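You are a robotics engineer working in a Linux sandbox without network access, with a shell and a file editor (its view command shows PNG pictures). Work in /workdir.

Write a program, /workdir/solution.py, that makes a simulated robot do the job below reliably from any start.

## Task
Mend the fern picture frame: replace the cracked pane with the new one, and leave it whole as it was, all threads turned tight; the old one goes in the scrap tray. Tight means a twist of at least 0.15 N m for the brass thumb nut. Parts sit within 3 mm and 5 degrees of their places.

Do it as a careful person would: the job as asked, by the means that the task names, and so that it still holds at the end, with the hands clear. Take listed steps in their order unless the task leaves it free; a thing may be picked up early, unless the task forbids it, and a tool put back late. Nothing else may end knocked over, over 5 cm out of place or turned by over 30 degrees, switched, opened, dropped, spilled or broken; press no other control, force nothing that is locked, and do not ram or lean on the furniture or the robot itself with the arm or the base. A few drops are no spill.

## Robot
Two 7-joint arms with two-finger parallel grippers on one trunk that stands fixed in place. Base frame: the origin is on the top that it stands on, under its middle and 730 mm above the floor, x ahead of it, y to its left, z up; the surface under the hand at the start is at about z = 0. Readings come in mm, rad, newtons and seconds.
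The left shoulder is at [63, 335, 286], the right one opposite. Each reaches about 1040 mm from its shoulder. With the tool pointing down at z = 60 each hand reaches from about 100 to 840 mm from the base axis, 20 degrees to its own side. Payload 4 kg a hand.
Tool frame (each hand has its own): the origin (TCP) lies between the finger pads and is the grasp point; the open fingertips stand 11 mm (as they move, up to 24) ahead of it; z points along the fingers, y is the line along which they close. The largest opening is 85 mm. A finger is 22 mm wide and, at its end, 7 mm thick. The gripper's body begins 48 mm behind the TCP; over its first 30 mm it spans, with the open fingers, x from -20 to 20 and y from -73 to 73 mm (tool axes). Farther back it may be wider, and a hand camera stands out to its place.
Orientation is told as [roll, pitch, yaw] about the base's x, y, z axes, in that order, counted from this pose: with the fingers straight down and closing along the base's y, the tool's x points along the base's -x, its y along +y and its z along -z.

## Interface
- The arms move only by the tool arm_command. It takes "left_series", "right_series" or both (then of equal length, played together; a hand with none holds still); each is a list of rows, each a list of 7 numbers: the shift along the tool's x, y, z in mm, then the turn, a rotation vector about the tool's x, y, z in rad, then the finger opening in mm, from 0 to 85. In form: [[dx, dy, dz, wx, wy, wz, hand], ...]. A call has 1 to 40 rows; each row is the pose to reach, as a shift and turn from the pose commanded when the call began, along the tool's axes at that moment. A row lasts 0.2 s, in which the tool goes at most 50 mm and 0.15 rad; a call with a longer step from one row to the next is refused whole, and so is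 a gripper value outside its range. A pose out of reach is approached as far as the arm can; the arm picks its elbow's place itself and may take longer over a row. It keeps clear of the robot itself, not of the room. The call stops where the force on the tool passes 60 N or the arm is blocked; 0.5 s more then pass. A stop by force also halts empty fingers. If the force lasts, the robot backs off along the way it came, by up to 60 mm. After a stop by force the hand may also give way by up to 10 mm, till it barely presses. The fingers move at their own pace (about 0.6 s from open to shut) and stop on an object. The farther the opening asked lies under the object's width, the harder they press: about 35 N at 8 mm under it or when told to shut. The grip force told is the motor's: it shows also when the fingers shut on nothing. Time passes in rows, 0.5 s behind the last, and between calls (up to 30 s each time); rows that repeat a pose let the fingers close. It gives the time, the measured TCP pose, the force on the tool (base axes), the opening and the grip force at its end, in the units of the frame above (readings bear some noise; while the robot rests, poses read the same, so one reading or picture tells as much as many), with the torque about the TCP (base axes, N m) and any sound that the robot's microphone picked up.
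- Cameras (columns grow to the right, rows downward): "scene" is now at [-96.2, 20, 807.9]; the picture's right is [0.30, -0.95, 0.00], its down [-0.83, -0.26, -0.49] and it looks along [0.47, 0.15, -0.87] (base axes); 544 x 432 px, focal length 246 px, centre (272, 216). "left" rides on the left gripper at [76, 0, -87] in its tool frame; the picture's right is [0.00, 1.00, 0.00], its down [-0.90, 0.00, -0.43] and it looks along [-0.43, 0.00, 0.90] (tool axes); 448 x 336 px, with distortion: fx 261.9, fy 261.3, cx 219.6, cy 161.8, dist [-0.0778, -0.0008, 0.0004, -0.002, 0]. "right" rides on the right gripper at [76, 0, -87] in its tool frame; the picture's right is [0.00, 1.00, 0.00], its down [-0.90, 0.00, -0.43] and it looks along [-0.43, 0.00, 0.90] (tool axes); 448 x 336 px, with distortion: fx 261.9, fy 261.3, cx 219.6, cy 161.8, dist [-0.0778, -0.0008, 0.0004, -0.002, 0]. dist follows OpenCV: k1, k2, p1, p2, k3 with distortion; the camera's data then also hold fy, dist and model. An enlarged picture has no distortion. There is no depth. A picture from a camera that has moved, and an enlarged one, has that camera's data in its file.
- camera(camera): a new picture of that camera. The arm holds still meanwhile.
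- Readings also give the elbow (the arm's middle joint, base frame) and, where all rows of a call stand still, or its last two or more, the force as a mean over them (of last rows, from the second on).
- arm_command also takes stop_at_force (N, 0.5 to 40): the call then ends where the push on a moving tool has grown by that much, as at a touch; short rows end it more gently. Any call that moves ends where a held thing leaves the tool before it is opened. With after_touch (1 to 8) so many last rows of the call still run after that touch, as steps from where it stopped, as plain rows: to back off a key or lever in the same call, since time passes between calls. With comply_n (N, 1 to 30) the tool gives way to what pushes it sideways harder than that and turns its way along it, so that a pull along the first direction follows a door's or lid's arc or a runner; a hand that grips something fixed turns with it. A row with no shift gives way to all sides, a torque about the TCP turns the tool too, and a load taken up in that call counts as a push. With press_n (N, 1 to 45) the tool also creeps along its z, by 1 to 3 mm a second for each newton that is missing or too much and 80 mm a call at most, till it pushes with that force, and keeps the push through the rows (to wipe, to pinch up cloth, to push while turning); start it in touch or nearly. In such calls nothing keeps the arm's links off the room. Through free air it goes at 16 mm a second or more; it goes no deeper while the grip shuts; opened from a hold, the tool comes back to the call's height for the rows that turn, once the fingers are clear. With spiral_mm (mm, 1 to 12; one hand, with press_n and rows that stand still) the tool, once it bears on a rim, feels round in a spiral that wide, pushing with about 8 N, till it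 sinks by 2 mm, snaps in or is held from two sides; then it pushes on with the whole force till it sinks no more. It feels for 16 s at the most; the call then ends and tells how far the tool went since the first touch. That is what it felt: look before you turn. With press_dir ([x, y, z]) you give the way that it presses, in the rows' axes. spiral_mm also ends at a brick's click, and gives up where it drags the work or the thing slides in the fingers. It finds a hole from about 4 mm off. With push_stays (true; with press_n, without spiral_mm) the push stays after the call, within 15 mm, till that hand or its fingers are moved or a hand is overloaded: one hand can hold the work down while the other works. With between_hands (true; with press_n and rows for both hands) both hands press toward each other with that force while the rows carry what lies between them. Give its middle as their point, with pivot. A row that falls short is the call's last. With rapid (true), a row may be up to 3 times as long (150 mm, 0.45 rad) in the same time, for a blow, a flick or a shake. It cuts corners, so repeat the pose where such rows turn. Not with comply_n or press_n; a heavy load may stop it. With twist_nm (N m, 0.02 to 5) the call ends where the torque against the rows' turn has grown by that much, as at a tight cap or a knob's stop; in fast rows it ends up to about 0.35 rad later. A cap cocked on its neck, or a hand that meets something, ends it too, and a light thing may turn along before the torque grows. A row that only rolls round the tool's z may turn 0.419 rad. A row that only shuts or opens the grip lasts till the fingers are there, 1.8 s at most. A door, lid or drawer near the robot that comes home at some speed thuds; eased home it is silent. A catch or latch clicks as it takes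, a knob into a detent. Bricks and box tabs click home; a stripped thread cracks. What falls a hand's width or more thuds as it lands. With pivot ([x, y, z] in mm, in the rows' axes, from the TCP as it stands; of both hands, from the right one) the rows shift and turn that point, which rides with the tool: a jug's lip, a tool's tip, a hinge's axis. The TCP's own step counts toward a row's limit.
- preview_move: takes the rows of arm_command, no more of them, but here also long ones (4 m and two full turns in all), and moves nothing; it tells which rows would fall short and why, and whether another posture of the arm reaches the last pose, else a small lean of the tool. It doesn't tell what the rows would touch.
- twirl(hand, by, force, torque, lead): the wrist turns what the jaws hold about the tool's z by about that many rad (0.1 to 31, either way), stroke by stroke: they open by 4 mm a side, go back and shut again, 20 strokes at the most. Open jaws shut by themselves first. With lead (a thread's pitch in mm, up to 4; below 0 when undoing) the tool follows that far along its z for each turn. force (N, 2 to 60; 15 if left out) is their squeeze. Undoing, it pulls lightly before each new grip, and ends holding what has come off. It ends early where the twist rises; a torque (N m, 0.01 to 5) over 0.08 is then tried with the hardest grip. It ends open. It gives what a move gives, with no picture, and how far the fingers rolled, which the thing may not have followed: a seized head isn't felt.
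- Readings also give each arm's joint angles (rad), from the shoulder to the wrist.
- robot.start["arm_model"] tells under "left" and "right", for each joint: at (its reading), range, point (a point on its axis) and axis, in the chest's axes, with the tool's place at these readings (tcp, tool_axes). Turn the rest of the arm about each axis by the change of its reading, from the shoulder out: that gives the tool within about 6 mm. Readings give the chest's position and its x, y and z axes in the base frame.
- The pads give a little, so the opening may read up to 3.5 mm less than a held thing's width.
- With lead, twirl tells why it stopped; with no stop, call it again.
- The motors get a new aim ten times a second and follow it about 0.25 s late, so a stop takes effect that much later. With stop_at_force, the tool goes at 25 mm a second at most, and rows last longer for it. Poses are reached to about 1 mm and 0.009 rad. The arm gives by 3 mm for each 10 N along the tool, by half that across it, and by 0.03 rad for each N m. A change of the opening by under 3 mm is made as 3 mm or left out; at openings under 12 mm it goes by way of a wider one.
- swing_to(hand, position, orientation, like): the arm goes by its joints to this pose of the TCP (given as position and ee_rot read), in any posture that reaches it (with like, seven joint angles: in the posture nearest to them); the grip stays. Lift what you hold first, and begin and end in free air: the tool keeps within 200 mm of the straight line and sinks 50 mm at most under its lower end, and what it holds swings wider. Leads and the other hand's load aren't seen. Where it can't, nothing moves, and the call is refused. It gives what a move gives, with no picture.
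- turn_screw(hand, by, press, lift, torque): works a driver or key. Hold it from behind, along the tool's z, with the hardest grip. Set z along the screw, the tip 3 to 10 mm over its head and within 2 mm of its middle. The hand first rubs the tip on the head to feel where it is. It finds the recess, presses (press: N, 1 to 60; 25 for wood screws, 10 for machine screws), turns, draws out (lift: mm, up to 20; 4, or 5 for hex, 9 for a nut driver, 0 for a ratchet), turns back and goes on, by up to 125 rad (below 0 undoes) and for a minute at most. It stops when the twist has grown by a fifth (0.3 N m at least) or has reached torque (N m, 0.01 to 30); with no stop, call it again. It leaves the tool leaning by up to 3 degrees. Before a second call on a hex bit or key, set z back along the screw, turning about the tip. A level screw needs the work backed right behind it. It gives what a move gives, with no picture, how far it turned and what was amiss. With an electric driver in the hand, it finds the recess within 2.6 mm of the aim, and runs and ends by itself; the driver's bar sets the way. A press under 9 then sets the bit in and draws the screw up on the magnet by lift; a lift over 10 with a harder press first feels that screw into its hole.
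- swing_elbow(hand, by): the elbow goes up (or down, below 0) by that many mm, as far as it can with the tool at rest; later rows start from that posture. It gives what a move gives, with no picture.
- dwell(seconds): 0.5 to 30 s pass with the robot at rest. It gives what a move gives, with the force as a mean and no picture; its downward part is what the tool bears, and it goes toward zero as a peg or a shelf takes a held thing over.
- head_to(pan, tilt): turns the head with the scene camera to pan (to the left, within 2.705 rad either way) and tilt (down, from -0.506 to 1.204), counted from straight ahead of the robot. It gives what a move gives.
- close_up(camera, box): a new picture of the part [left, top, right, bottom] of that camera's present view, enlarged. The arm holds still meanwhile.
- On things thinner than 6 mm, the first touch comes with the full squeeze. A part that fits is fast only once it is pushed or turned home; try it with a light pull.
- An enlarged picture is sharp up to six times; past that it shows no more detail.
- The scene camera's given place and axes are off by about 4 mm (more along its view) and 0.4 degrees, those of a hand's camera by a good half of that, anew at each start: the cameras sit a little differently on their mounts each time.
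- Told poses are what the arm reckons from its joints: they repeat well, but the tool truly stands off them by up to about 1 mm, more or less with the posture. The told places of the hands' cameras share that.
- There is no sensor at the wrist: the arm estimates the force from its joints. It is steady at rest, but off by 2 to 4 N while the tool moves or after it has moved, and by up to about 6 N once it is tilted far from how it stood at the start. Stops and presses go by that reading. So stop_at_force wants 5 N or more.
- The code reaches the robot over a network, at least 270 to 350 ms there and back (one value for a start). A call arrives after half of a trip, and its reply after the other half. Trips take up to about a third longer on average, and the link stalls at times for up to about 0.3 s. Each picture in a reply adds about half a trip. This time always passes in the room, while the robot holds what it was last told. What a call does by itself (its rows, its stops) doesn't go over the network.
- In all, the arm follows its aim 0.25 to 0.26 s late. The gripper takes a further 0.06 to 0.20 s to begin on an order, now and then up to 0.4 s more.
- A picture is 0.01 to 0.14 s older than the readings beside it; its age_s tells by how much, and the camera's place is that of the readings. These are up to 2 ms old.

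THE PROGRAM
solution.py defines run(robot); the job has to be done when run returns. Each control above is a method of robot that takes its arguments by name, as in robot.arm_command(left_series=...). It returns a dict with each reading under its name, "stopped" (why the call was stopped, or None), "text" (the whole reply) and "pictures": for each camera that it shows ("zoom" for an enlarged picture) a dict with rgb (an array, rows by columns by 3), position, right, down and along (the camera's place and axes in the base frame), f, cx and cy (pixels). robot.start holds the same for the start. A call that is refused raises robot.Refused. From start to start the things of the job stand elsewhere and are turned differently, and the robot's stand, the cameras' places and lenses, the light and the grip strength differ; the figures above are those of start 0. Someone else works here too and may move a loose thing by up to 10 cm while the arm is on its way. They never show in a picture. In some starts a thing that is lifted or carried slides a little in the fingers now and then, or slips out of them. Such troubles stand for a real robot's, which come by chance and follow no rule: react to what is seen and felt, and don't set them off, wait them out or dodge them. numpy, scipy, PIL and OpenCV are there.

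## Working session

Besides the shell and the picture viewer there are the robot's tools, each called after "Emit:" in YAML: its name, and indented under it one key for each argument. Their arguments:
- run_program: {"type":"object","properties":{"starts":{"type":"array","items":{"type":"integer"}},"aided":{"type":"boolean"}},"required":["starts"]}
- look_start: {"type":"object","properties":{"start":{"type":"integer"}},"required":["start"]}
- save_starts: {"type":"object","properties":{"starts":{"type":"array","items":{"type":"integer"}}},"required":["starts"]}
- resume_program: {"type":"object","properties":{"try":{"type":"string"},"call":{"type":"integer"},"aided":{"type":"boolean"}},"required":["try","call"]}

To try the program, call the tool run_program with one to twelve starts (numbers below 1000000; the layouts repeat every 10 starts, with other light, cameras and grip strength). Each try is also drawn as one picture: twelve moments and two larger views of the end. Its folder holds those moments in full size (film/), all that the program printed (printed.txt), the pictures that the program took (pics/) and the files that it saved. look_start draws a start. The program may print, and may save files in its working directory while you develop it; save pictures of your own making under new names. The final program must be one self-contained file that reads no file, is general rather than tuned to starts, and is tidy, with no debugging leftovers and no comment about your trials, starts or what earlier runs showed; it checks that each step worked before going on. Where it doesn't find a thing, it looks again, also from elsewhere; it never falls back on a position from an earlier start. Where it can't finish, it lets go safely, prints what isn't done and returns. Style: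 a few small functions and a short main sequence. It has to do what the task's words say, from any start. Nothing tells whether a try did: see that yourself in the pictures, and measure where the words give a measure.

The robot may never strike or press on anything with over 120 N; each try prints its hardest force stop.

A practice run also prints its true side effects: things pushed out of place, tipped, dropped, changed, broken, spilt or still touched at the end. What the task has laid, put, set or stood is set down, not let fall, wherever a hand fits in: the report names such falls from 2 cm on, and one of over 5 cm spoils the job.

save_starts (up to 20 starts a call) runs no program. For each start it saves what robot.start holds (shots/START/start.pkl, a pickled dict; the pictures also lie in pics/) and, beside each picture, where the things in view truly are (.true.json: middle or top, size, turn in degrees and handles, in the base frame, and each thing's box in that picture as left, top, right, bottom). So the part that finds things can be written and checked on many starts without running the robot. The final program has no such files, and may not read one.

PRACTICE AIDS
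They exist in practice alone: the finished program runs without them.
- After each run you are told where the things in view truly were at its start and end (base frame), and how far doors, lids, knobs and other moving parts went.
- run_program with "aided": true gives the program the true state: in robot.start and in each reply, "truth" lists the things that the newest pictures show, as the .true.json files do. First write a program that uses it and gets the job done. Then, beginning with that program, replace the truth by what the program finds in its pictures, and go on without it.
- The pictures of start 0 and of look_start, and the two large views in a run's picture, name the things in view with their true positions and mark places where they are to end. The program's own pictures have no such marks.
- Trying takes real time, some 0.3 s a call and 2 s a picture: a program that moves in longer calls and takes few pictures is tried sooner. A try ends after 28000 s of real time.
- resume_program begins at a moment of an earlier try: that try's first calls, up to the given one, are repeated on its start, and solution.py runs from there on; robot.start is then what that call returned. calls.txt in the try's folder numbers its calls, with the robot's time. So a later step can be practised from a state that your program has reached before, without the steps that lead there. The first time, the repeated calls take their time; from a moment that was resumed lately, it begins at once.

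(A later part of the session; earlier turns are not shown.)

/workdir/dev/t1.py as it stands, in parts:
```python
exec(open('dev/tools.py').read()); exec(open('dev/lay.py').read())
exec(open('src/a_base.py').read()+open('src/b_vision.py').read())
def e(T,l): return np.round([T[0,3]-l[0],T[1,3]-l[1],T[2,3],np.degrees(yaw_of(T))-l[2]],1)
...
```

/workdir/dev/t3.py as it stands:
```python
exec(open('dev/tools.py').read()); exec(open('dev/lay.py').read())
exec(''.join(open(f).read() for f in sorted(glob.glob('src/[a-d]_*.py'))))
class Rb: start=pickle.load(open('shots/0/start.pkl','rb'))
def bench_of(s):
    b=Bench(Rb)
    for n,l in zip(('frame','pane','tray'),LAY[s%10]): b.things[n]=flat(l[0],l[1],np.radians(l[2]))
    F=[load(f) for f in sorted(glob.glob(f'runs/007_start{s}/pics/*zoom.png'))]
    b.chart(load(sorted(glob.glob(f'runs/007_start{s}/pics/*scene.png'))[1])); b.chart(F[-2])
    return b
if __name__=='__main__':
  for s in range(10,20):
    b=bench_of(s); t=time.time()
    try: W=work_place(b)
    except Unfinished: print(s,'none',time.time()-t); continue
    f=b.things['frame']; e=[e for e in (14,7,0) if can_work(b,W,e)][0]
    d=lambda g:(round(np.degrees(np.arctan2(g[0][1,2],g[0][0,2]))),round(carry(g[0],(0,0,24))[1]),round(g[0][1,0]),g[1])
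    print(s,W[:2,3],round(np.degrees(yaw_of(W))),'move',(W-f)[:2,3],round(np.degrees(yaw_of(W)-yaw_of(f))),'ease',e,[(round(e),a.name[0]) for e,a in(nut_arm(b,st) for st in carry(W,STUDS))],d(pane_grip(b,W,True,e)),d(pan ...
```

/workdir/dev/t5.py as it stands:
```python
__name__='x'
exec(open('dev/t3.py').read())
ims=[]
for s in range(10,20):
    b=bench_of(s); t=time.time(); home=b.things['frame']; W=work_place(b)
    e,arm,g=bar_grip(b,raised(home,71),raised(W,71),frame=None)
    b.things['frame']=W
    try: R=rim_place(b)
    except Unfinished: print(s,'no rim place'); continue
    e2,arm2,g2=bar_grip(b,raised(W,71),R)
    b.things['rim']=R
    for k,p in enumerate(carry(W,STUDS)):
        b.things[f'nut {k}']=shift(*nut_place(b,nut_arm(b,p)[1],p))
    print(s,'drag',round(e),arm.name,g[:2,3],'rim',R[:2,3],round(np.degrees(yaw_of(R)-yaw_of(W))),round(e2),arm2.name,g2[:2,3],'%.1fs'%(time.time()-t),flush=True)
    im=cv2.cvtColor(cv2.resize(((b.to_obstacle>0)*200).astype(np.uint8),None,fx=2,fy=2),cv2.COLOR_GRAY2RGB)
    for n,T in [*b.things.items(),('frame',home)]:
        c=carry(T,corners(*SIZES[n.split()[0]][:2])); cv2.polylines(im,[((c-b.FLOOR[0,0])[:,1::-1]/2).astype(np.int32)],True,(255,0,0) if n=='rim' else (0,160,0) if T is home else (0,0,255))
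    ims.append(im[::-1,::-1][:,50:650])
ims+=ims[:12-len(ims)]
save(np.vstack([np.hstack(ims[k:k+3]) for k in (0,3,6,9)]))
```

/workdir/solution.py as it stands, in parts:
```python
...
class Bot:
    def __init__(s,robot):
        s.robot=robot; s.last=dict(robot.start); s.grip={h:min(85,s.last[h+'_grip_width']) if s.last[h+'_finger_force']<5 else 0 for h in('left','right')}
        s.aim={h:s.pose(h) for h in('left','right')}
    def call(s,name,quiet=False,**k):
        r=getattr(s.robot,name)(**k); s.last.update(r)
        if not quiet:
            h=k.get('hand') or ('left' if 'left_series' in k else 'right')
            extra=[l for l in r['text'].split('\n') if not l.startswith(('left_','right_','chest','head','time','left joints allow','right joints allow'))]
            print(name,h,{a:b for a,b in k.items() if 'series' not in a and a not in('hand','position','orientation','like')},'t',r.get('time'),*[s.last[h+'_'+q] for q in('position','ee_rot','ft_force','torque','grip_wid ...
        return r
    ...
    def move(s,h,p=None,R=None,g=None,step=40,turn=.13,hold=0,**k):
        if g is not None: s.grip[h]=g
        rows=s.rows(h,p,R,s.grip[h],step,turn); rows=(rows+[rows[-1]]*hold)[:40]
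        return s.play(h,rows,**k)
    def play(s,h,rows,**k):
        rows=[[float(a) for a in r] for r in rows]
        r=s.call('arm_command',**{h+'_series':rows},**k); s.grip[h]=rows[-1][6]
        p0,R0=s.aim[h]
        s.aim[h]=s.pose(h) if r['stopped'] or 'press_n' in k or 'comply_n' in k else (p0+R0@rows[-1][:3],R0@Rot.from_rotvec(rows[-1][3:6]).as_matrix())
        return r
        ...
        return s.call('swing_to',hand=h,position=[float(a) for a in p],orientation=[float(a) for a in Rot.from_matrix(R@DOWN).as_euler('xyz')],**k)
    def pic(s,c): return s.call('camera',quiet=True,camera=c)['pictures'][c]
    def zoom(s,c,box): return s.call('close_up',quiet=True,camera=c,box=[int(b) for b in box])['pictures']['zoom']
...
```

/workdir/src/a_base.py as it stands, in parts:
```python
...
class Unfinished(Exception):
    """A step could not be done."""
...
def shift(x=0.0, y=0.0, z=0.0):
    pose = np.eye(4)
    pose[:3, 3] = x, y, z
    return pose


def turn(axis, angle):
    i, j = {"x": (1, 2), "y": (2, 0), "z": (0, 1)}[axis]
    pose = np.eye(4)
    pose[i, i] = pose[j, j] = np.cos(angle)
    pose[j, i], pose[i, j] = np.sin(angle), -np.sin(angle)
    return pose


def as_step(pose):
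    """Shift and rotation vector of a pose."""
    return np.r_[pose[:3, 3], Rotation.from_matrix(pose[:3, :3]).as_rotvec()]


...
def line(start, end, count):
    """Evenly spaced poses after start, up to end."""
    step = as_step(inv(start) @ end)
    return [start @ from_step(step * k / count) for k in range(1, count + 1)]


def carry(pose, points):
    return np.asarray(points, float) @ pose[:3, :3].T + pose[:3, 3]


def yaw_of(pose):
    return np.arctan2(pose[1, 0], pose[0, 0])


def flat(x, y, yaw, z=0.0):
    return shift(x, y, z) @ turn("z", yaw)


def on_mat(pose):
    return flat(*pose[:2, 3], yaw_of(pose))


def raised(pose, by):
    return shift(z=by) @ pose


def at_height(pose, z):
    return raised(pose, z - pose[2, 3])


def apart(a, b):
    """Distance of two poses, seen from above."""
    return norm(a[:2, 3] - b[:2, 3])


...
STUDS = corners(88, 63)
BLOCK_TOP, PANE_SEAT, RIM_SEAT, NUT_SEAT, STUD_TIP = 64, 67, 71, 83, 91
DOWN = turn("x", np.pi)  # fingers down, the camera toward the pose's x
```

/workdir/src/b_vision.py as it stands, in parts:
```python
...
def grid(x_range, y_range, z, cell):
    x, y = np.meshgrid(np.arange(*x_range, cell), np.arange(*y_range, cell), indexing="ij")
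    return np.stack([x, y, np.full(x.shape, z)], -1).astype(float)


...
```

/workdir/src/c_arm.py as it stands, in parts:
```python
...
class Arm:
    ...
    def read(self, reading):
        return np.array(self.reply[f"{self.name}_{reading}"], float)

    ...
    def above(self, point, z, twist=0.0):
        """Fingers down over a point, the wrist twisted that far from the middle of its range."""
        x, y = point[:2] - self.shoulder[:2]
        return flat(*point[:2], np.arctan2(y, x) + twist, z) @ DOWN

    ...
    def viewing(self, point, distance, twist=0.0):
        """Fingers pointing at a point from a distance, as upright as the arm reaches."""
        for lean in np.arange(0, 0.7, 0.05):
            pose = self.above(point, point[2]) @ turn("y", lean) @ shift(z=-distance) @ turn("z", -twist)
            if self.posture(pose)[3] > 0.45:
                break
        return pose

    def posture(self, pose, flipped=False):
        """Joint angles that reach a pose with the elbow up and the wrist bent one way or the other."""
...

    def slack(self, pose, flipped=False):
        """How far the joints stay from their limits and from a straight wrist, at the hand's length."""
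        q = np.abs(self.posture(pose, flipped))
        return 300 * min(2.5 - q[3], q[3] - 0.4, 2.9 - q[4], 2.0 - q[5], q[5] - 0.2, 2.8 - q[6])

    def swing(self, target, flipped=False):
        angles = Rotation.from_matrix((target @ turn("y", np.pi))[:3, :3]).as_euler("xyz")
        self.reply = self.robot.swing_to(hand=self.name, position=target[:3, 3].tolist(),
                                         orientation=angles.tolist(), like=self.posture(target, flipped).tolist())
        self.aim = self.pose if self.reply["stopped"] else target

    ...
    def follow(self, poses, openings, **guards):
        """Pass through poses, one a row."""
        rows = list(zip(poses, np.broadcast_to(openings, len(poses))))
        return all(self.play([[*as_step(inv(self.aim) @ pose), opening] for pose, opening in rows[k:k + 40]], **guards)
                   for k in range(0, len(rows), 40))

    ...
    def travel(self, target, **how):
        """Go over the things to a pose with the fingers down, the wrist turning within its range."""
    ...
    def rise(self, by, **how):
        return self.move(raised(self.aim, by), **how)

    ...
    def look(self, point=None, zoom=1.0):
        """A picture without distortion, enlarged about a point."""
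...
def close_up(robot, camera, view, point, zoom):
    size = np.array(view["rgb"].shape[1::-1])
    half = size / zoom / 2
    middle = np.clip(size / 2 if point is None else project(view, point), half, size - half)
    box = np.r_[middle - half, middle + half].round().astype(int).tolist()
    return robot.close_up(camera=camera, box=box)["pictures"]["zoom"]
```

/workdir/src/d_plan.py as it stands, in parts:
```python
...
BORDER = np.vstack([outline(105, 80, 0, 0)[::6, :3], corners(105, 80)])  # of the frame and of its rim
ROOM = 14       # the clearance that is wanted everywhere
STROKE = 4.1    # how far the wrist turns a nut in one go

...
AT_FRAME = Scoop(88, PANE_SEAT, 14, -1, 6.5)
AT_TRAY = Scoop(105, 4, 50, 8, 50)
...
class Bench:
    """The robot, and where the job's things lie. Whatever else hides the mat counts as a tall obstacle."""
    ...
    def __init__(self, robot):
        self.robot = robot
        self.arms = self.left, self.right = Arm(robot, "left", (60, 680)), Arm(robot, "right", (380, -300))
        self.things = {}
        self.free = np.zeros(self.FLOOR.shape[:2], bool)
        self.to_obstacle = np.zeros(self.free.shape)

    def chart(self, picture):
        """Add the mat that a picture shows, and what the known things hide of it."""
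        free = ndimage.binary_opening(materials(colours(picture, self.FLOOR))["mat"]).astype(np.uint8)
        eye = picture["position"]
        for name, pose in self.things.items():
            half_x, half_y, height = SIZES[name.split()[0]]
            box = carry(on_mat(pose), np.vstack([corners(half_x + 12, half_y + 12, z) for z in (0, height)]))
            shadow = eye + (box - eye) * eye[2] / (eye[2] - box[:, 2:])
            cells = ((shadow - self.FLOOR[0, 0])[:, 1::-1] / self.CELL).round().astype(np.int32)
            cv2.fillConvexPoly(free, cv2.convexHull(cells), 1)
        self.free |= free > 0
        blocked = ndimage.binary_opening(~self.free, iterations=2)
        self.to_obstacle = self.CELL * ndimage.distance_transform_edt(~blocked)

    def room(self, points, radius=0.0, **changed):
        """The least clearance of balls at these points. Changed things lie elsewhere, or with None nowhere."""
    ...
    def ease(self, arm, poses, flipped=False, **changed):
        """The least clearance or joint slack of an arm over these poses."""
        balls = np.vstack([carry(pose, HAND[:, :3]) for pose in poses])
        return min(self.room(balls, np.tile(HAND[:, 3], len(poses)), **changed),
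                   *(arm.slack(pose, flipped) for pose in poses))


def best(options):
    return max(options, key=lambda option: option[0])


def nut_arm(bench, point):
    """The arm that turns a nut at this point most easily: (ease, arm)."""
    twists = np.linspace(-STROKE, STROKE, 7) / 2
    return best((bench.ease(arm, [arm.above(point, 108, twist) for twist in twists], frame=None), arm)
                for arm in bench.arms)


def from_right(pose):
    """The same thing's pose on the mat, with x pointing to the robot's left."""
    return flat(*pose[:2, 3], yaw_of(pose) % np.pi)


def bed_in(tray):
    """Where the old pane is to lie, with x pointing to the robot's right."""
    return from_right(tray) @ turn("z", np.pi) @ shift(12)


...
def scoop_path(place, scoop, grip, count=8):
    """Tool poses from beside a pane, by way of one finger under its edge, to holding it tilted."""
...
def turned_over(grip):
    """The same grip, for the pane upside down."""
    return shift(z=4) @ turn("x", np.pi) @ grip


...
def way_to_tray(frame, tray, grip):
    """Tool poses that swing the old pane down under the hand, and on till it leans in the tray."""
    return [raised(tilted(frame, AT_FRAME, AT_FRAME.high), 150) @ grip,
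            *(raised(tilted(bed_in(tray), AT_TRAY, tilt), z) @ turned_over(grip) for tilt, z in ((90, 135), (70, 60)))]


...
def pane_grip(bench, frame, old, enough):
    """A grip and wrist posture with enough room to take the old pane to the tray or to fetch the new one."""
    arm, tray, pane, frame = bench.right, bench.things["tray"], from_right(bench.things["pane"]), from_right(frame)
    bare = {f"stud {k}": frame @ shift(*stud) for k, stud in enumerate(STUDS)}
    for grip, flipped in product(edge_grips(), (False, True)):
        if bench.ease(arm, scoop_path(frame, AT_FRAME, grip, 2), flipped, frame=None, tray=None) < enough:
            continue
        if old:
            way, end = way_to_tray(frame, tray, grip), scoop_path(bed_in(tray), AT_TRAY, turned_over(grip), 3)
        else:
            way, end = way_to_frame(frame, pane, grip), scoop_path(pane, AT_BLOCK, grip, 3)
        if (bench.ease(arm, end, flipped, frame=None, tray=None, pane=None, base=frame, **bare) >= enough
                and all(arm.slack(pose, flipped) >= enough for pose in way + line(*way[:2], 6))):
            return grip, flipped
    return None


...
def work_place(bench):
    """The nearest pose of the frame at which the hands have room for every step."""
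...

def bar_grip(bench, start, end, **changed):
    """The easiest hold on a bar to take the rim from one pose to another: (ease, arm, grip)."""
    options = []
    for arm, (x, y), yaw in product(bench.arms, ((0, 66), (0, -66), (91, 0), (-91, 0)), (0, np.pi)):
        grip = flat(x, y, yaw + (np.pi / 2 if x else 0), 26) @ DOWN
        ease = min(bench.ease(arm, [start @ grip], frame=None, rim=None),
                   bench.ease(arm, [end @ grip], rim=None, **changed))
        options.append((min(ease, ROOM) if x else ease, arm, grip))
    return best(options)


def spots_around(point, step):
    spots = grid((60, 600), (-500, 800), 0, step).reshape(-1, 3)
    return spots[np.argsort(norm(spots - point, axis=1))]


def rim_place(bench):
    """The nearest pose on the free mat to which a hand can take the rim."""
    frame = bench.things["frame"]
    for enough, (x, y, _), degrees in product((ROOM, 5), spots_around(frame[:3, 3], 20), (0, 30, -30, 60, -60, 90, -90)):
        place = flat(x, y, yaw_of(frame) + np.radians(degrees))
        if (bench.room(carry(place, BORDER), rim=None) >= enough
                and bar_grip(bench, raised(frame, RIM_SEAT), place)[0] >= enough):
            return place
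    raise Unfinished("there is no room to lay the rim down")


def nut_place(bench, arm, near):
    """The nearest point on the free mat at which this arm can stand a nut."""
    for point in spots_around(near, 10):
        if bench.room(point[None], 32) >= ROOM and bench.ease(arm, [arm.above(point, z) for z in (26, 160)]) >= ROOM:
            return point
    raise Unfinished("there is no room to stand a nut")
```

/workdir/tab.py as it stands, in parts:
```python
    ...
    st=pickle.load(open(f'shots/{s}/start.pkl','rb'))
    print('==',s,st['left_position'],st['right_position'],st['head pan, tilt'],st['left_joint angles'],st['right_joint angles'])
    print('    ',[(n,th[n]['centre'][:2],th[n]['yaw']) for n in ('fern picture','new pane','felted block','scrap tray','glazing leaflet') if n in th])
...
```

```bash
cd /workdir; python - <<'EOF'
p='src/c_arm.py'; s=open(p).read()
a=s.index("    def slack("); b=s.index("    def swing(")
s=s[:a]+'''    def slack(self, pose, flipped=False):
        """How far the arm stays from the trunk, and its joints (at the hand's length) from their limits."""
        q = np.abs(self.posture(pose, flipped))
        links = np.linspace(self.shoulder, carry(pose, (0, 0, -310)), 12)
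        return min(norm(links[:, :2], axis=1).min() - 90,
                   300 * min(2.5 - q[3], q[3] - 0.4, 2.9 - q[4], 2.0 - q[5], q[5] - 0.2, 2.8 - q[6]))

'''+s[b:]
open(p,'w').write(s)
p='src/d_plan.py'; s=open(p).read()
a=s.index("def nut_place(")
s=s[:a]+'''def nut_hold(bench, arm, point, **changed):
    """The easiest pose in which this arm holds a nut on the mat: (ease, pose)."""
    return best((min(bench.ease(arm, [arm.above(point, z, twist) for z in (26, arm.CLEAR)], **changed), 2 * ROOM),
                 arm.above(point, 26, twist)) for twist in (0, 0.8, -0.8, 1.6, -1.6, 2.4, -2.4))


def nut_place(bench, arm, near):
    """The nearest point on the free mat at which this arm can stand a nut."""
    for enough, point in product((ROOM, 5), spots_around(near, 10)):
        if bench.room(point[None], 26) >= enough and nut_hold(bench, arm, point)[0] >= enough:
            return point
    raise Unfinished("there is no room to stand a nut")
'''
open(p,'w').write(s)
EOF
timeout 550 python dev/t5.py
```

```text
10 drag 86 right [ 0. 66.] rim [ 60. 160.] 90 14 right [-91.   0.] 1.5s
11 drag 95 right [  0. -66.] rim [120. 120.] 30 14 left [-91.   0.] 4.8s
12 drag 62 right [  0. -66.] rim [100. 160.] 90 14 right [-91.   0.] 4.5s
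13 drag 84 left [  0. -66.] rim [120. 160.] -270 19 right [ 0. 66.] 2.2s
14 drag 93 right [  0. -66.] rim [  60. -160.] -270 14 left [-91.   0.] 4.6s
15 drag 57 right [  0. -66.] rim [120. 180.] -270 24 right [ 0. 66.] 4.6s
16 drag 96 right [  0. -66.] rim [380. 120.] 0 14 left [91.  0.] 4.2s
17 drag 30 right [  0. -66.] rim [ 80. 580.] 30 14 left [91.  0.] 1.9s
18 drag 35 left [  0. -66.] rim [120. 180.] -60 25 right [  0. -66.] 6.6s
19 drag 67 left [  0. -66.] rim [160.  40.] 0 14 right [91.  0.] 11.4s
```

View /workdir/m.png

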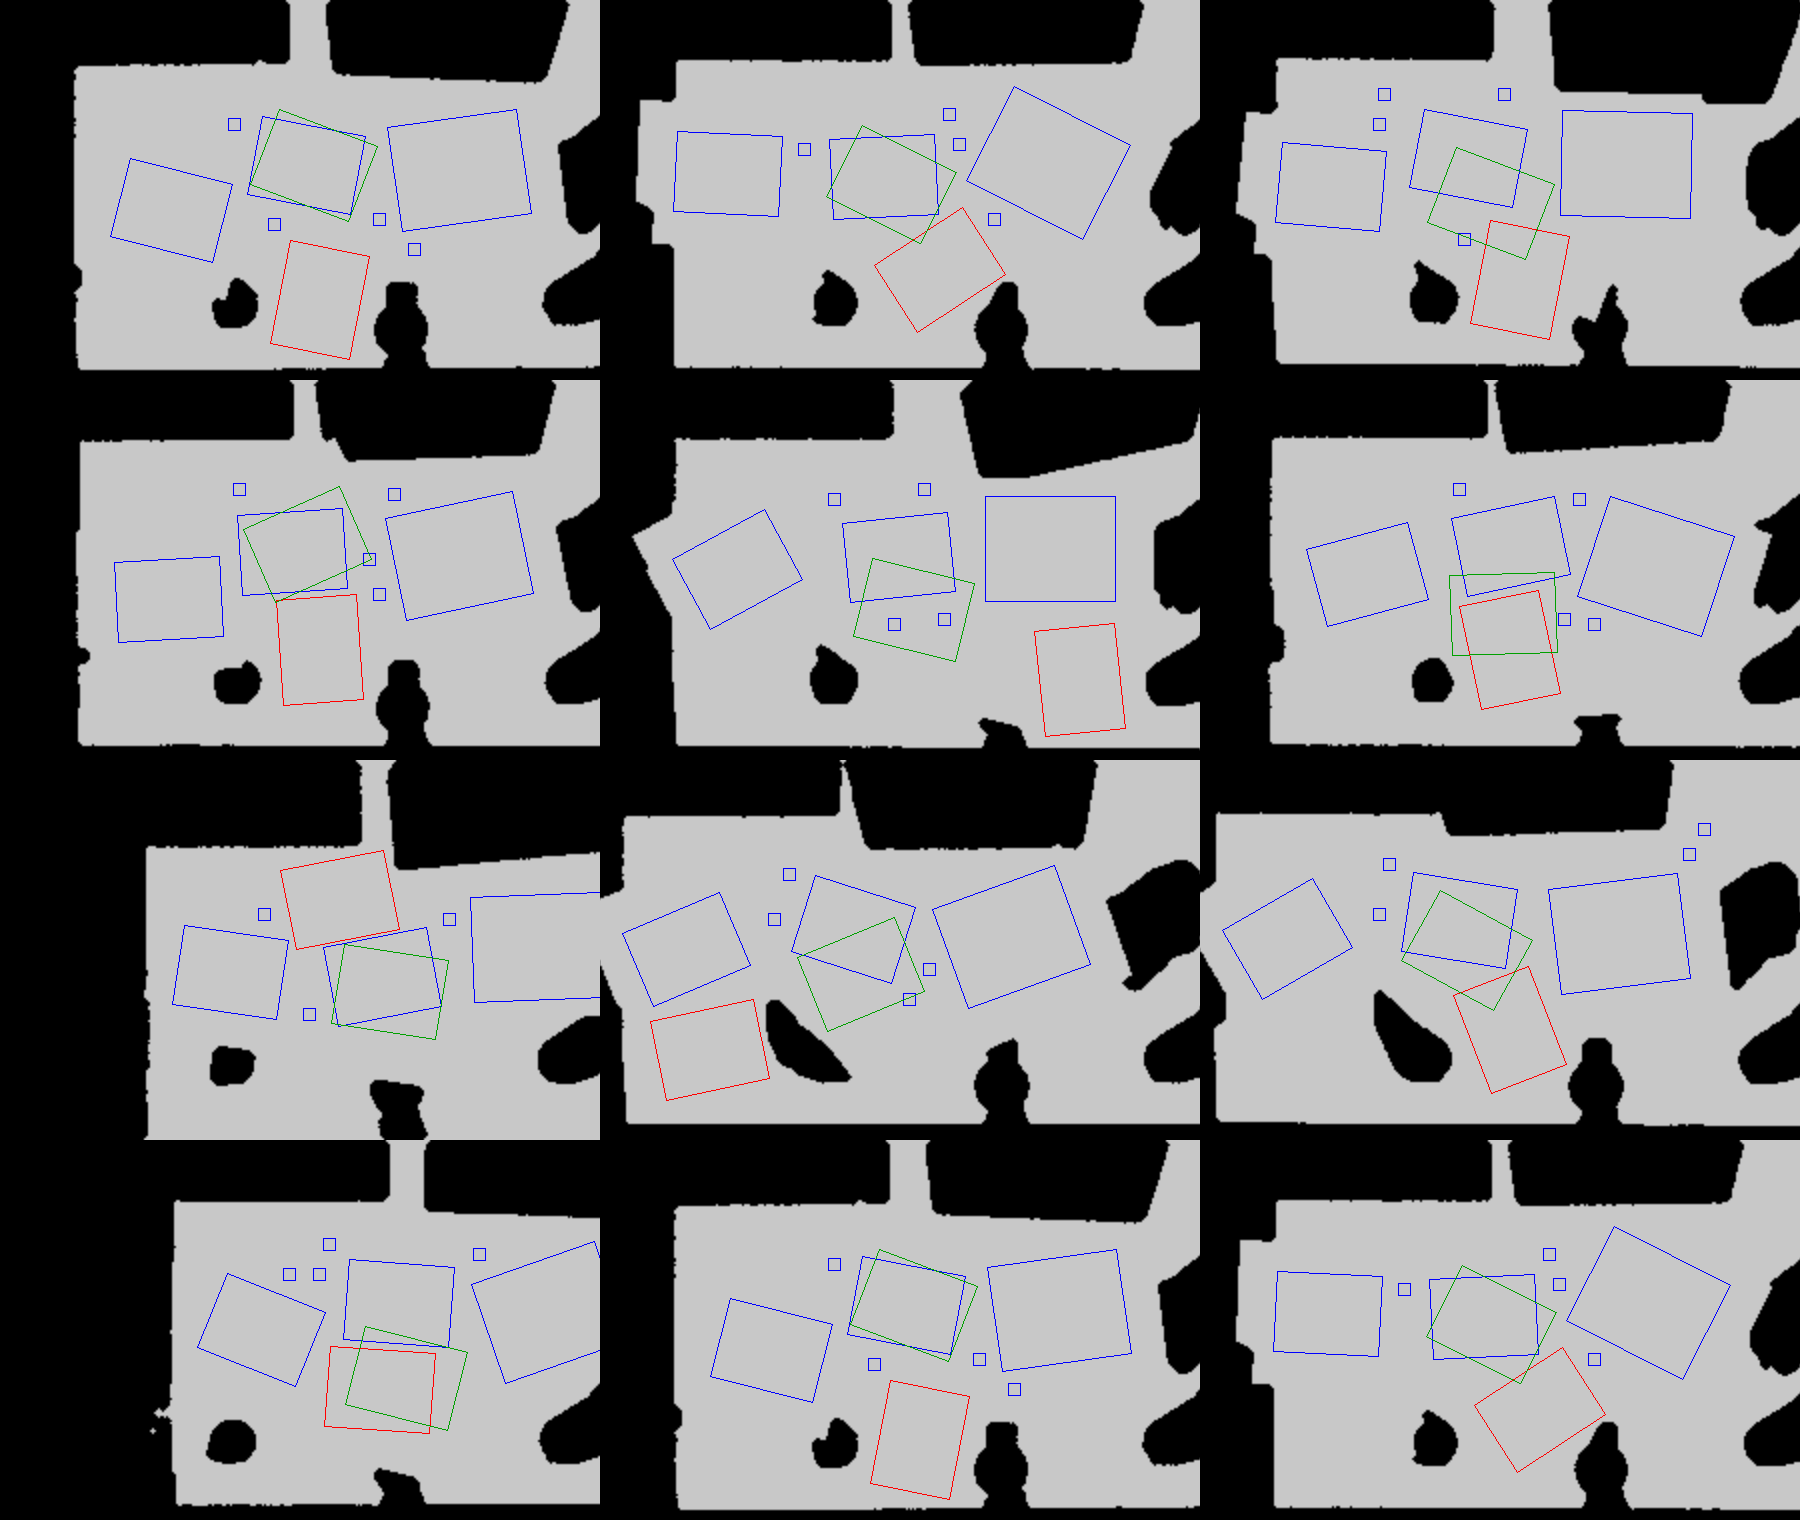

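```bash
cd /workdir; python - <<'EOF'
p='src/d_plan.py'; s=open(p).read()
a=s.index("def bar_grip("); b=s.index("def nut_hold(")
s=s[:a]+'''def bar_grip(bench, start, end, **changed):
    """The easiest hold on a bar to take the rim from one pose to another: (ease, arm, grip)."""
    options = []
    for arm, (x, y), yaw in product(bench.arms, ((0, 66), (0, -66), (91, 0), (-91, 0)), (0, np.pi)):
        grip = flat(x, y, yaw + (np.pi / 2 if x else 0), 26) @ DOWN
        way = [at_height(pose @ grip, arm.CLEAR) for pose in line(start, end, 4)]
        ease = min(bench.ease(arm, [start @ grip, *way], frame=None, rim=None),
                   bench.ease(arm, [end @ grip], frame=None, rim=None, **changed))
        options.append((min(ease, ROOM) if x else ease, arm, grip))
    return best(options)


def spots_around(point, step):
    spots = grid((60, 600), (-500, 800), 0, step).reshape(-1, 3)
    return spots[np.argsort(norm(spots - point, axis=1))]


def rim_place(bench):
    """The nearest pose on the free mat to which a hand can take the rim."""
    frame = bench.things["frame"]
    for enough, spot, turned in product((ROOM, 5), spots_around(frame[:3, 3], 15), sorted(range(-5, 7), key=abs)):
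        place = flat(*spot[:2], yaw_of(frame) + turned * np.pi / 12)
        if (bench.room(carry(place, BORDER), rim=None) >= enough
                and all(bench.room(carry(raised(pose, 130), BORDER)) >= enough for pose in line(frame, place, 4))
                and bar_grip(bench, raised(frame, RIM_SEAT), place, glass=frame, **studs_of(frame))[0] >= enough):
            return place
    raise Unfinished("there is no room to lay the rim down")


'''+s[b:]
s=s.replace('''    bare = {f"stud {k}": frame @ shift(*stud) for k, stud in enumerate(STUDS)}
''','''    bare = dict(frame=None, tray=None, pane=None, base=frame, **studs_of(frame))
''').replace("flipped, frame=None, tray=None, pane=None, base=frame, **bare)","flipped, **bare)")
s=s.replace('def nut_arm(','''def studs_of(frame):
    return {f"stud {k}": frame @ shift(*stud) for k, stud in enumerate(STUDS)}


def nut_arm(''')
open(p,'w').write(s)
p='src/a_base.py'; s=open(p).read()
a=s.index("SIZES = "); b=s.index("STUDS = ")
s=s[:a]+'''# Half length, half width and height. "glass" is the frame without its rim, "base" without its pane too.
SIZES = {"frame": (105, 80, 98), "glass": (105, 80, 71), "base": (98, 73, 46), "stud": (5, 5, 91),
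         "pane": (105, 80, 68), "tray": (130, 105, 30), "rim": (105, 80, 12), "nut": (12, 12, 15)}
'''+s[b:]
open(p,'w').write(s)
p='dev/t5.py'; s=open(p).read()
s=s.replace("raised(W,71),frame=None)","raised(W,71))").replace("bar_grip(b,raised(W,71),R)","bar_grip(b,raised(W,71),R,glass=W,**studs_of(W))")
open(p,'w').write(s)
EOF
timeout 550 python dev/t5.py
```

```text
10 drag 86 right [ 0. 66.] rim [ 90. 130.] 75 14 right [-91.   0.] 2.3s
11 drag 95 right [  0. -66.] rim [135. 100.] 30 14 left [-91.   0.] 6.1s
12 drag 62 right [  0. -66.] rim [120. 175.] -60 30 right [  0. -66.] 5.6s
13 drag 84 left [  0. -66.] rim [405. 460.] 0 14 left [91.  0.] 2.9s
14 drag 93 right [  0. -66.] rim [120. 130.] 15 14 right [-91.   0.] 5.4s
15 drag 57 right [  0. -66.] rim [150. 160.] 0 14 right [-91.   0.] 6.0s
16 drag 96 right [  0. -66.] rim [390. 130.] 0 14 left [91.  0.] 8.2s
17 drag 30 right [  0. -66.] rim [120. 160.] -30 9 right [  0. -66.] 13.7s
18 drag 35 left [  0. -66.] rim [120. 175.] -60 25 right [  0. -66.] 7.8s
19 drag 67 left [  0. -66.] rim [150. -65.] 0 14 left [91.  0.] 12.8s
```

```bash
cd /workdir; cat > src/e_find.py <<'EOF'


# ---------------------------------------------------------------- finding things

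# What a thing is known by: a rectangle or ring of a material (height, outer and inner half size),
# and edges that lie at some height.
Look = namedtuple("Look", "patch edges z")
LOOKS = {"frame": Look(("oak", 80, (105, 80), (76, 51)), RIM_EDGES, RIM_SEAT),
         "rim": Look(("oak", 9, (105, 80), (76, 51)), RIM_EDGES, 0),
         "pane": Look(("felt", BLOCK_TOP, (70, 45)), PANE_EDGES, BLOCK_TOP),
         "tray": Look(("grey", 15, (135, 110)), TRAY_EDGES, 0)}


def recognise(picture, name, expected):
    """A thing's pose in a picture, where it is expected or elsewhere; None if it doesn't show."""
    patch, edges, z = LOOKS[name]
    pose, share = fit(picture, edges, raised(expected, z))
    if share < 0.5:
        pose, share = fit(picture, edges, raised(spot(picture, *patch)[1], z))
    if share < 0.35:
        return None
    return on_mat(pose) @ turn("z", 0 if pose[:3, 0] @ expected[:3, 0] > 0 else np.pi)


def rest(arm):
    if norm(as_step(inv(arm.aim) @ arm.rest)) > 0.1:
        arm.travel(arm.rest)


def overview(bench, *names):
    """Rough poses of things, from the head with both arms aside."""
    for arm in bench.arms:
        rest(arm)
    for pan, tilt in ((0.25, 1.15), (0.6, 1.0), (-0.1, 1.0)):
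        bench.robot.head_to(pan=pan, tilt=tilt)
        picture = bench.robot.camera(camera="scene")["pictures"]["scene"]
        found = {name: spot(picture, *LOOKS[name].patch) for name in names}
        if all(score > 0.5 for score, _ in found.values()):
            bench.things.update({name: pose for name, (_, pose) in found.items()})
            return picture
    raise Unfinished(f"can't find all of these: {', '.join(names)}")


def view(bench, arm, point, distance, twist=0.0, zoom=1.0):
    """Bring an open hand over a point, with the other arm aside, and take a picture."""
    rest(bench.left if arm is bench.right else bench.right)
    arm.travel(arm.viewing(point, distance, twist), opening=85)
    return arm.look(point, zoom)


def find(bench, arm, name, point=(0, 0, 0), distance=200, twist=0.0):
    """A thing's pose, seen from over one of its points. Follows the thing if it has been moved."""
    for _ in range(5):
        expected = bench.things[name]
        picture = view(bench, arm, carry(raised(expected, LOOKS[name].z), point), distance, twist)
        pose = recognise(picture, name, expected)
        if pose is None:
            overview(bench, name)
            continue
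        bench.things[name] = pose
        if apart(pose, expected) < 25:
            return pose
    raise Unfinished(f"can't make out the {name}")


def calibrate(bench, arm):
    """Learn how far the hand camera sits off its told place, from two opposite views of the rim."""
    rim = raised(find(bench, arm, "frame"), RIM_SEAT)
    slopes, seen = [], []
    for twist in (np.pi / 2, -np.pi / 2):
        pose, _ = fit(view(bench, arm, rim[:3, 3], NEAR, twist), RIM_EDGES, rim)
        slopes.append(np.hstack([arm.pose[:3, :3], np.eye(3, 2)]))
        seen.append(pose[:3, 3] - rim[:3, 3])
    arm.lens_error = np.linalg.lstsq(np.vstack(slopes), np.hstack(seen), rcond=None)[0][:3]


def survey(bench):
    """Find the frame, the new pane and the tray, and chart the free mat."""
    for arm in bench.arms:
        arm.swing(arm.rest)
    picture = overview(bench, "frame", "pane", "tray")
    rough = bench.things["frame"]
    find(bench, bench.left, "pane")
    from_left = bench.left.look()
    find(bench, bench.right, "tray", distance=290)
    calibrate(bench, bench.right)
    picture["position"] = picture["position"] + (bench.things["frame"] - rough)[:3, 3]
    bench.chart(picture)
    bench.chart(from_left)
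EOF
cat > src/f_steps.py <<'EOF'


# ---------------------------------------------------------------- the rim

def grip_bar(bench, arm, name, grip):
    """Take hold of the rim, on the frame or on the mat; tells the thing's pose."""
    twist = arm.twist(bench.things[name] @ grip)
    pose = find(bench, arm, name, grip[:3, 3] * (0.6, 0.6, 0), NEAR, twist)
    hold = raised(pose, LOOKS[name].z) @ grip
    arm.move(raised(hold, 30), opening=44)
    if not arm.move(hold, stride=5, stop_at_force=12) or abs(arm.grip(18) - 28) > 4:
        raise Unfinished("the rim was not gripped")
    return pose


def slide_frame(bench, goal):
    """Slide the frame over the mat; tells where it stood."""
    _, arm, grip = bar_grip(bench, raised(bench.things["frame"], RIM_SEAT), raised(goal, RIM_SEAT))
    if arm.lens_error is None:
        calibrate(bench, arm)
    start = grip_bar(bench, arm, "frame", grip)
    arm.move(*(raised(pose, RIM_SEAT) @ grip for pose in line(start, goal, 4)), stride=7)
    arm.grip(44)
    bench.things["frame"] = goal
    find(bench, arm, "frame", grip[:3, 3] * (0.6, 0.6, 0), NEAR, arm.twist(arm.aim))
    return start


def lift_off_rim(bench):
    frame, place = bench.things["frame"], bench.things["rim"]
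    _, arm, grip = bar_grip(bench, raised(frame, RIM_SEAT), place, glass=frame, **studs_of(frame))
    if arm.lens_error is None:
        calibrate(bench, arm)
    grip_bar(bench, arm, "frame", grip)
    arm.rise(30, stride=4, stop_at_force=15)
    arm.look()
    arm.travel(raised(place, 15) @ grip, stride=20)
    arm.move(place @ grip, stride=4)
    arm.grip(44)
    find(bench, arm, "rim", grip[:3, 3] * (0.6, 0.6, 0), NEAR, arm.twist(arm.aim))


# ---------------------------------------------------------------- the nuts

def roll_rows(start, end, z_start, z_end, opening):
    return [[0, 0, z, 0, 0, roll, opening] for z, roll in np.linspace((z_start, start), (z_end, end), 11)]


def unscrew(arm):
    """Turn a nut stroke by stroke, with a light pull after each, till it comes off."""
    lead = STROKE / (2 * np.pi)
    for _ in range(20):
        pull = [0, 0, -lead - 4, 0, 0, -STROKE, 14]
        arm.play(roll_rows(0, -STROKE, 0, -lead, 14) + [pull] * 3)
        if 3.3 * (arm.aim - arm.pose)[2, 3] - arm.read("ft_force")[2] < 8:
            return arm.rise(20, stride=4, stop_at_force=8)
        arm.play([[0, 0, 4, 0, 0, 0, 14]] + roll_rows(0, STROKE, 4, 4, 32))
    return False


def take_off_nut(bench, k):
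    _, arm = nut_arm(bench, carry(bench.things["frame"], STUDS[k]))
    if arm.lens_error is None:
        calibrate(bench, arm)
    point = carry(find(bench, arm, "frame", STUDS[k], NEAR, -STROKE / 2), STUDS[k])
    hold = arm.above(point, NUT_SEAT + NUT_GRIP, -STROKE / 2)
    arm.move(raised(hold, 25), opening=36)
    if not (arm.move(hold, stride=5, stop_at_force=12) and unscrew(arm)):
        raise Unfinished("a nut does not come off")
    place = nut_place(bench, arm, point)
    hold = nut_hold(bench, arm, place)[1]
    arm.travel(raised(hold, 12), stride=30)
    arm.move(hold, stride=4)
    arm.grip(36)
    bench.things[f"nut {k}"] = shift(*place)
    arm.rise(NEAR - NUT_GRIP)
    arm.look(place, 3)


# ---------------------------------------------------------------- the panes

SCOOP_OPENINGS = np.linspace(60, 14, 8)


def choose_pane_grip(bench, old):
    for enough in (ROOM, 9, 4, 0, -5):
        choice = pane_grip(bench, bench.things["frame"], old, enough)
        if choice:
            return choice
    raise Unfinished("there is no room to grip the pane")


def scoop_up(arm, path, flipped):
    """Slip a finger under a pane's edge, tilt the pane up on it and pinch it."""
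    arm.move(at_height(arm.aim, 300))
    arm.swing(at_height(path[0], 300), flipped)
    arm.move(raised(path[0], 40), opening=60)
    arm.move(*path[:2], stride=5, stop_at_force=15)
    arm.follow(path[1:], SCOOP_OPENINGS)
    return arm.grip(0)


def let_down(arm, path):
    """Open the fingers, lower the pane's edge on the lower one and draw that out."""
    arm.grip(SCOOP_OPENINGS[-1])
    arm.follow(path[:0:-1], SCOOP_OPENINGS[::-1])
    arm.move(path[0], stride=4)
    arm.move(at_height(path[0], 300))


def scrap_old_pane(bench):
    arm = bench.right
    rest(bench.left)
    tray = find(bench, arm, "tray", distance=290)
    frame = from_right(bench.things["frame"])
    view(bench, arm, carry(frame, (0, 0, 70)), 200, zoom=1.3)
    grip, flipped = choose_pane_grip(bench, True)
    scoop_up(arm, scoop_path(frame, AT_FRAME, grip), flipped)
    arm.rise(45, stride=3, stop_at_force=15)
    path = scoop_path(bed_in(tray), AT_TRAY, turned_over(grip))
    arm.move(*way_to_tray(frame, tray, grip), raised(path[-1], 15), stride=20)
    arm.move(path[-1], stride=3)
    let_down(arm, path)
    arm.swing(arm.rest)
    find(bench, arm, "tray", distance=290)
EOF
python - <<'EOF'
p='/workdir/src/d_plan.py'; s=open(p).read()
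s=s.replace("STROKE = 4.1 ","NEAR = 120      # the distance for a close look\nNUT_GRIP = 27   # the tool's height over the foot of a nut that it holds\nSTROKE = 4.1 ")
s=s.replace("for z in (26, arm.CLEAR)","for z in (NUT_GRIP, arm.CLEAR)").replace("arm.above(point, 26, twist)","arm.above(point, NUT_GRIP, twist)")
s=s.replace("product(bench.arms, ((0, 66)","product(bench.arms[::-1], ((0, 66)").replace("min(ease, ROOM) if x else ease","min(ease, ROOM if x else 2 * ROOM)")
open(p,'w').write(s)
EOF
cat > dev/dbg.py <<'EOF'


# ======================================================== development only
import pickle, base64, zlib, warnings, time, traceback
np.set_printoptions(precision=2, suppress=True, linewidth=200)
LOG = []
def log(*a):
    open("log.txt", "a").write(" ".join(str(x) for x in a) + "\n")
def P(T): return None if T is None else np.r_[T[:3, 3], np.degrees(Rotation.from_matrix(T[:3, :3]).as_euler("xyz"))]
class Spy:
    def __init__(s, robot, n=0): s.r, s.start, s.Refused, s.n, s.truth = robot, robot.start, robot.Refused, n, {}
    def __getattr__(s, name):
        def call(**k):
            s.n += 1
            try: r = getattr(s.r, name)(**k)
            except s.Refused as e: log(s.n, name, "REFUSED", e); raise
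            h = k.get("hand") or ("left" if "left_series" in k else "right" if "right_series" in k else None)
            if h:
                extra = [l for l in r["text"].split("\n") if not l.startswith(("left_", "right_", "chest", "head", "time", "left joints allow", "right joints allow"))]
                log(s.n, name[:5], h[0], len(k.get(h + "_series", [])), *[f"{a}={b}" for a, b in k.items() if "series" not in a and a not in ("hand", "position", "orientation", "like")],
                    "t", r.get("time"), *[str(r[h + "_" + q]).replace(" ", "") for q in ("position", "ft_force", "torque", "grip_width", "finger_force")], np.round(r[h + "_joint angles"], 1), r["stopped"] or "", extra or "")
            else: log(s.n, name, k.get("camera", ""))
            s.last = r
            return r
        return call
def traced(name):
    f = globals()[name]
    def g(*a, **k):
        r = f(*a, **k)
        show = lambda x: P(x) if isinstance(x, np.ndarray) and x.shape == (4, 4) else round(float(x), 2) if isinstance(x, float) else x.name if isinstance(x, Arm) else x
        log("   >", name, *[x for x in a if isinstance(x, str)], *(map(show, r) if isinstance(r, tuple) else [show(r)]))
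        return r
    globals()[name] = g
def checkpoint(bench, tag):
    d = dict(n=bench.robot.n, bench={k: v for k, v in vars(bench).items() if k not in ("robot", "arms", "left", "right")},
             arms=[{k: v for k, v in vars(a).items() if k not in ("robot", "reply")} for a in bench.arms])
    d["bench"]["to_obstacle"] = bench.to_obstacle.round()
    for a in d["arms"]: a["lens"] = dict(a["lens"], rgb=a["lens"]["rgb"] * 0)
    open(f"state_{tag}.txt", "w").write(base64.b64encode(zlib.compress(pickle.dumps(d))).decode())
    log("=== checkpoint", tag, "after call", bench.robot.n)
def restore(robot):
    if not STATE: return Bench(Spy(robot))
    d = pickle.loads(zlib.decompress(base64.b64decode(STATE)))
    bench = Bench.__new__(Bench); bench.robot = Spy(robot, d["n"]); vars(bench).update(d["bench"])
    bench.arms = bench.left, bench.right = Arm.__new__(Arm), Arm.__new__(Arm)
    for a, v in zip(bench.arms, d["arms"]): vars(a).update(v, robot=bench.robot, reply=robot.start)
    return bench
def scene(bench, point, zoom=4):
    pic = bench.robot.camera(camera="scene")["pictures"]["scene"] if not hasattr(Spy, "pic") else Spy.pic
    Spy.pic = pic
    return close_up(bench.robot, "scene", pic, np.array(point, float), zoom)
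EOF
cat > dev/build.py <<'EOF'
"""build.py main [statefile]: solution.py = src + debug + main"""
import sys,glob
s=''.join(open(f).read() for f in sorted(glob.glob('/workdir/src/*.py')))
if len(sys.argv)>1:
    s+=open('/workdir/dev/dbg.py').read()+'STATE = %r\n'%(open(sys.argv[2]).read() if len(sys.argv)>2 else '')+open(sys.argv[1]).read()
open('/workdir/solution.py','w').write(s); compile(s,'solution.py','exec')
EOF
cat > dev/m1.py <<'EOF'
for n in ("fit","spot","work_place","rim_place","bar_grip","choose_pane_grip","nut_place"):
    if n!="bar_grip": traced(n)
def run(robot):
    bench = restore(robot)
    survey(bench); log(bench.right.lens_error); checkpoint(bench,"survey")
    bench.home = slide_frame(bench, work_place(bench))
    bench.things["rim"] = rim_place(bench); checkpoint(bench,"slid")
    for k in range(4):
        take_off_nut(bench,k); checkpoint(bench,f"nut{k}")
    log(bench.left.lens_error)
    for k in (0,3):
        p=carry(bench.things["frame"],STUDS[k]+(0,0,71)); view(bench,bench.right,p,NEAR); bench.right.look(p+(0,0,20),6)
    lift_off_rim(bench); checkpoint(bench,"rim")
    scrap_old_pane(bench); checkpoint(bench,"old")
    p=carry(bench.things["frame"],(0,0,71)); view(bench,bench.right,p,200,zoom=1.3); view(bench,bench.right,p,NEAR)
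EOF
python dev/build.py dev/m1.py
```

```text
(no output)
```

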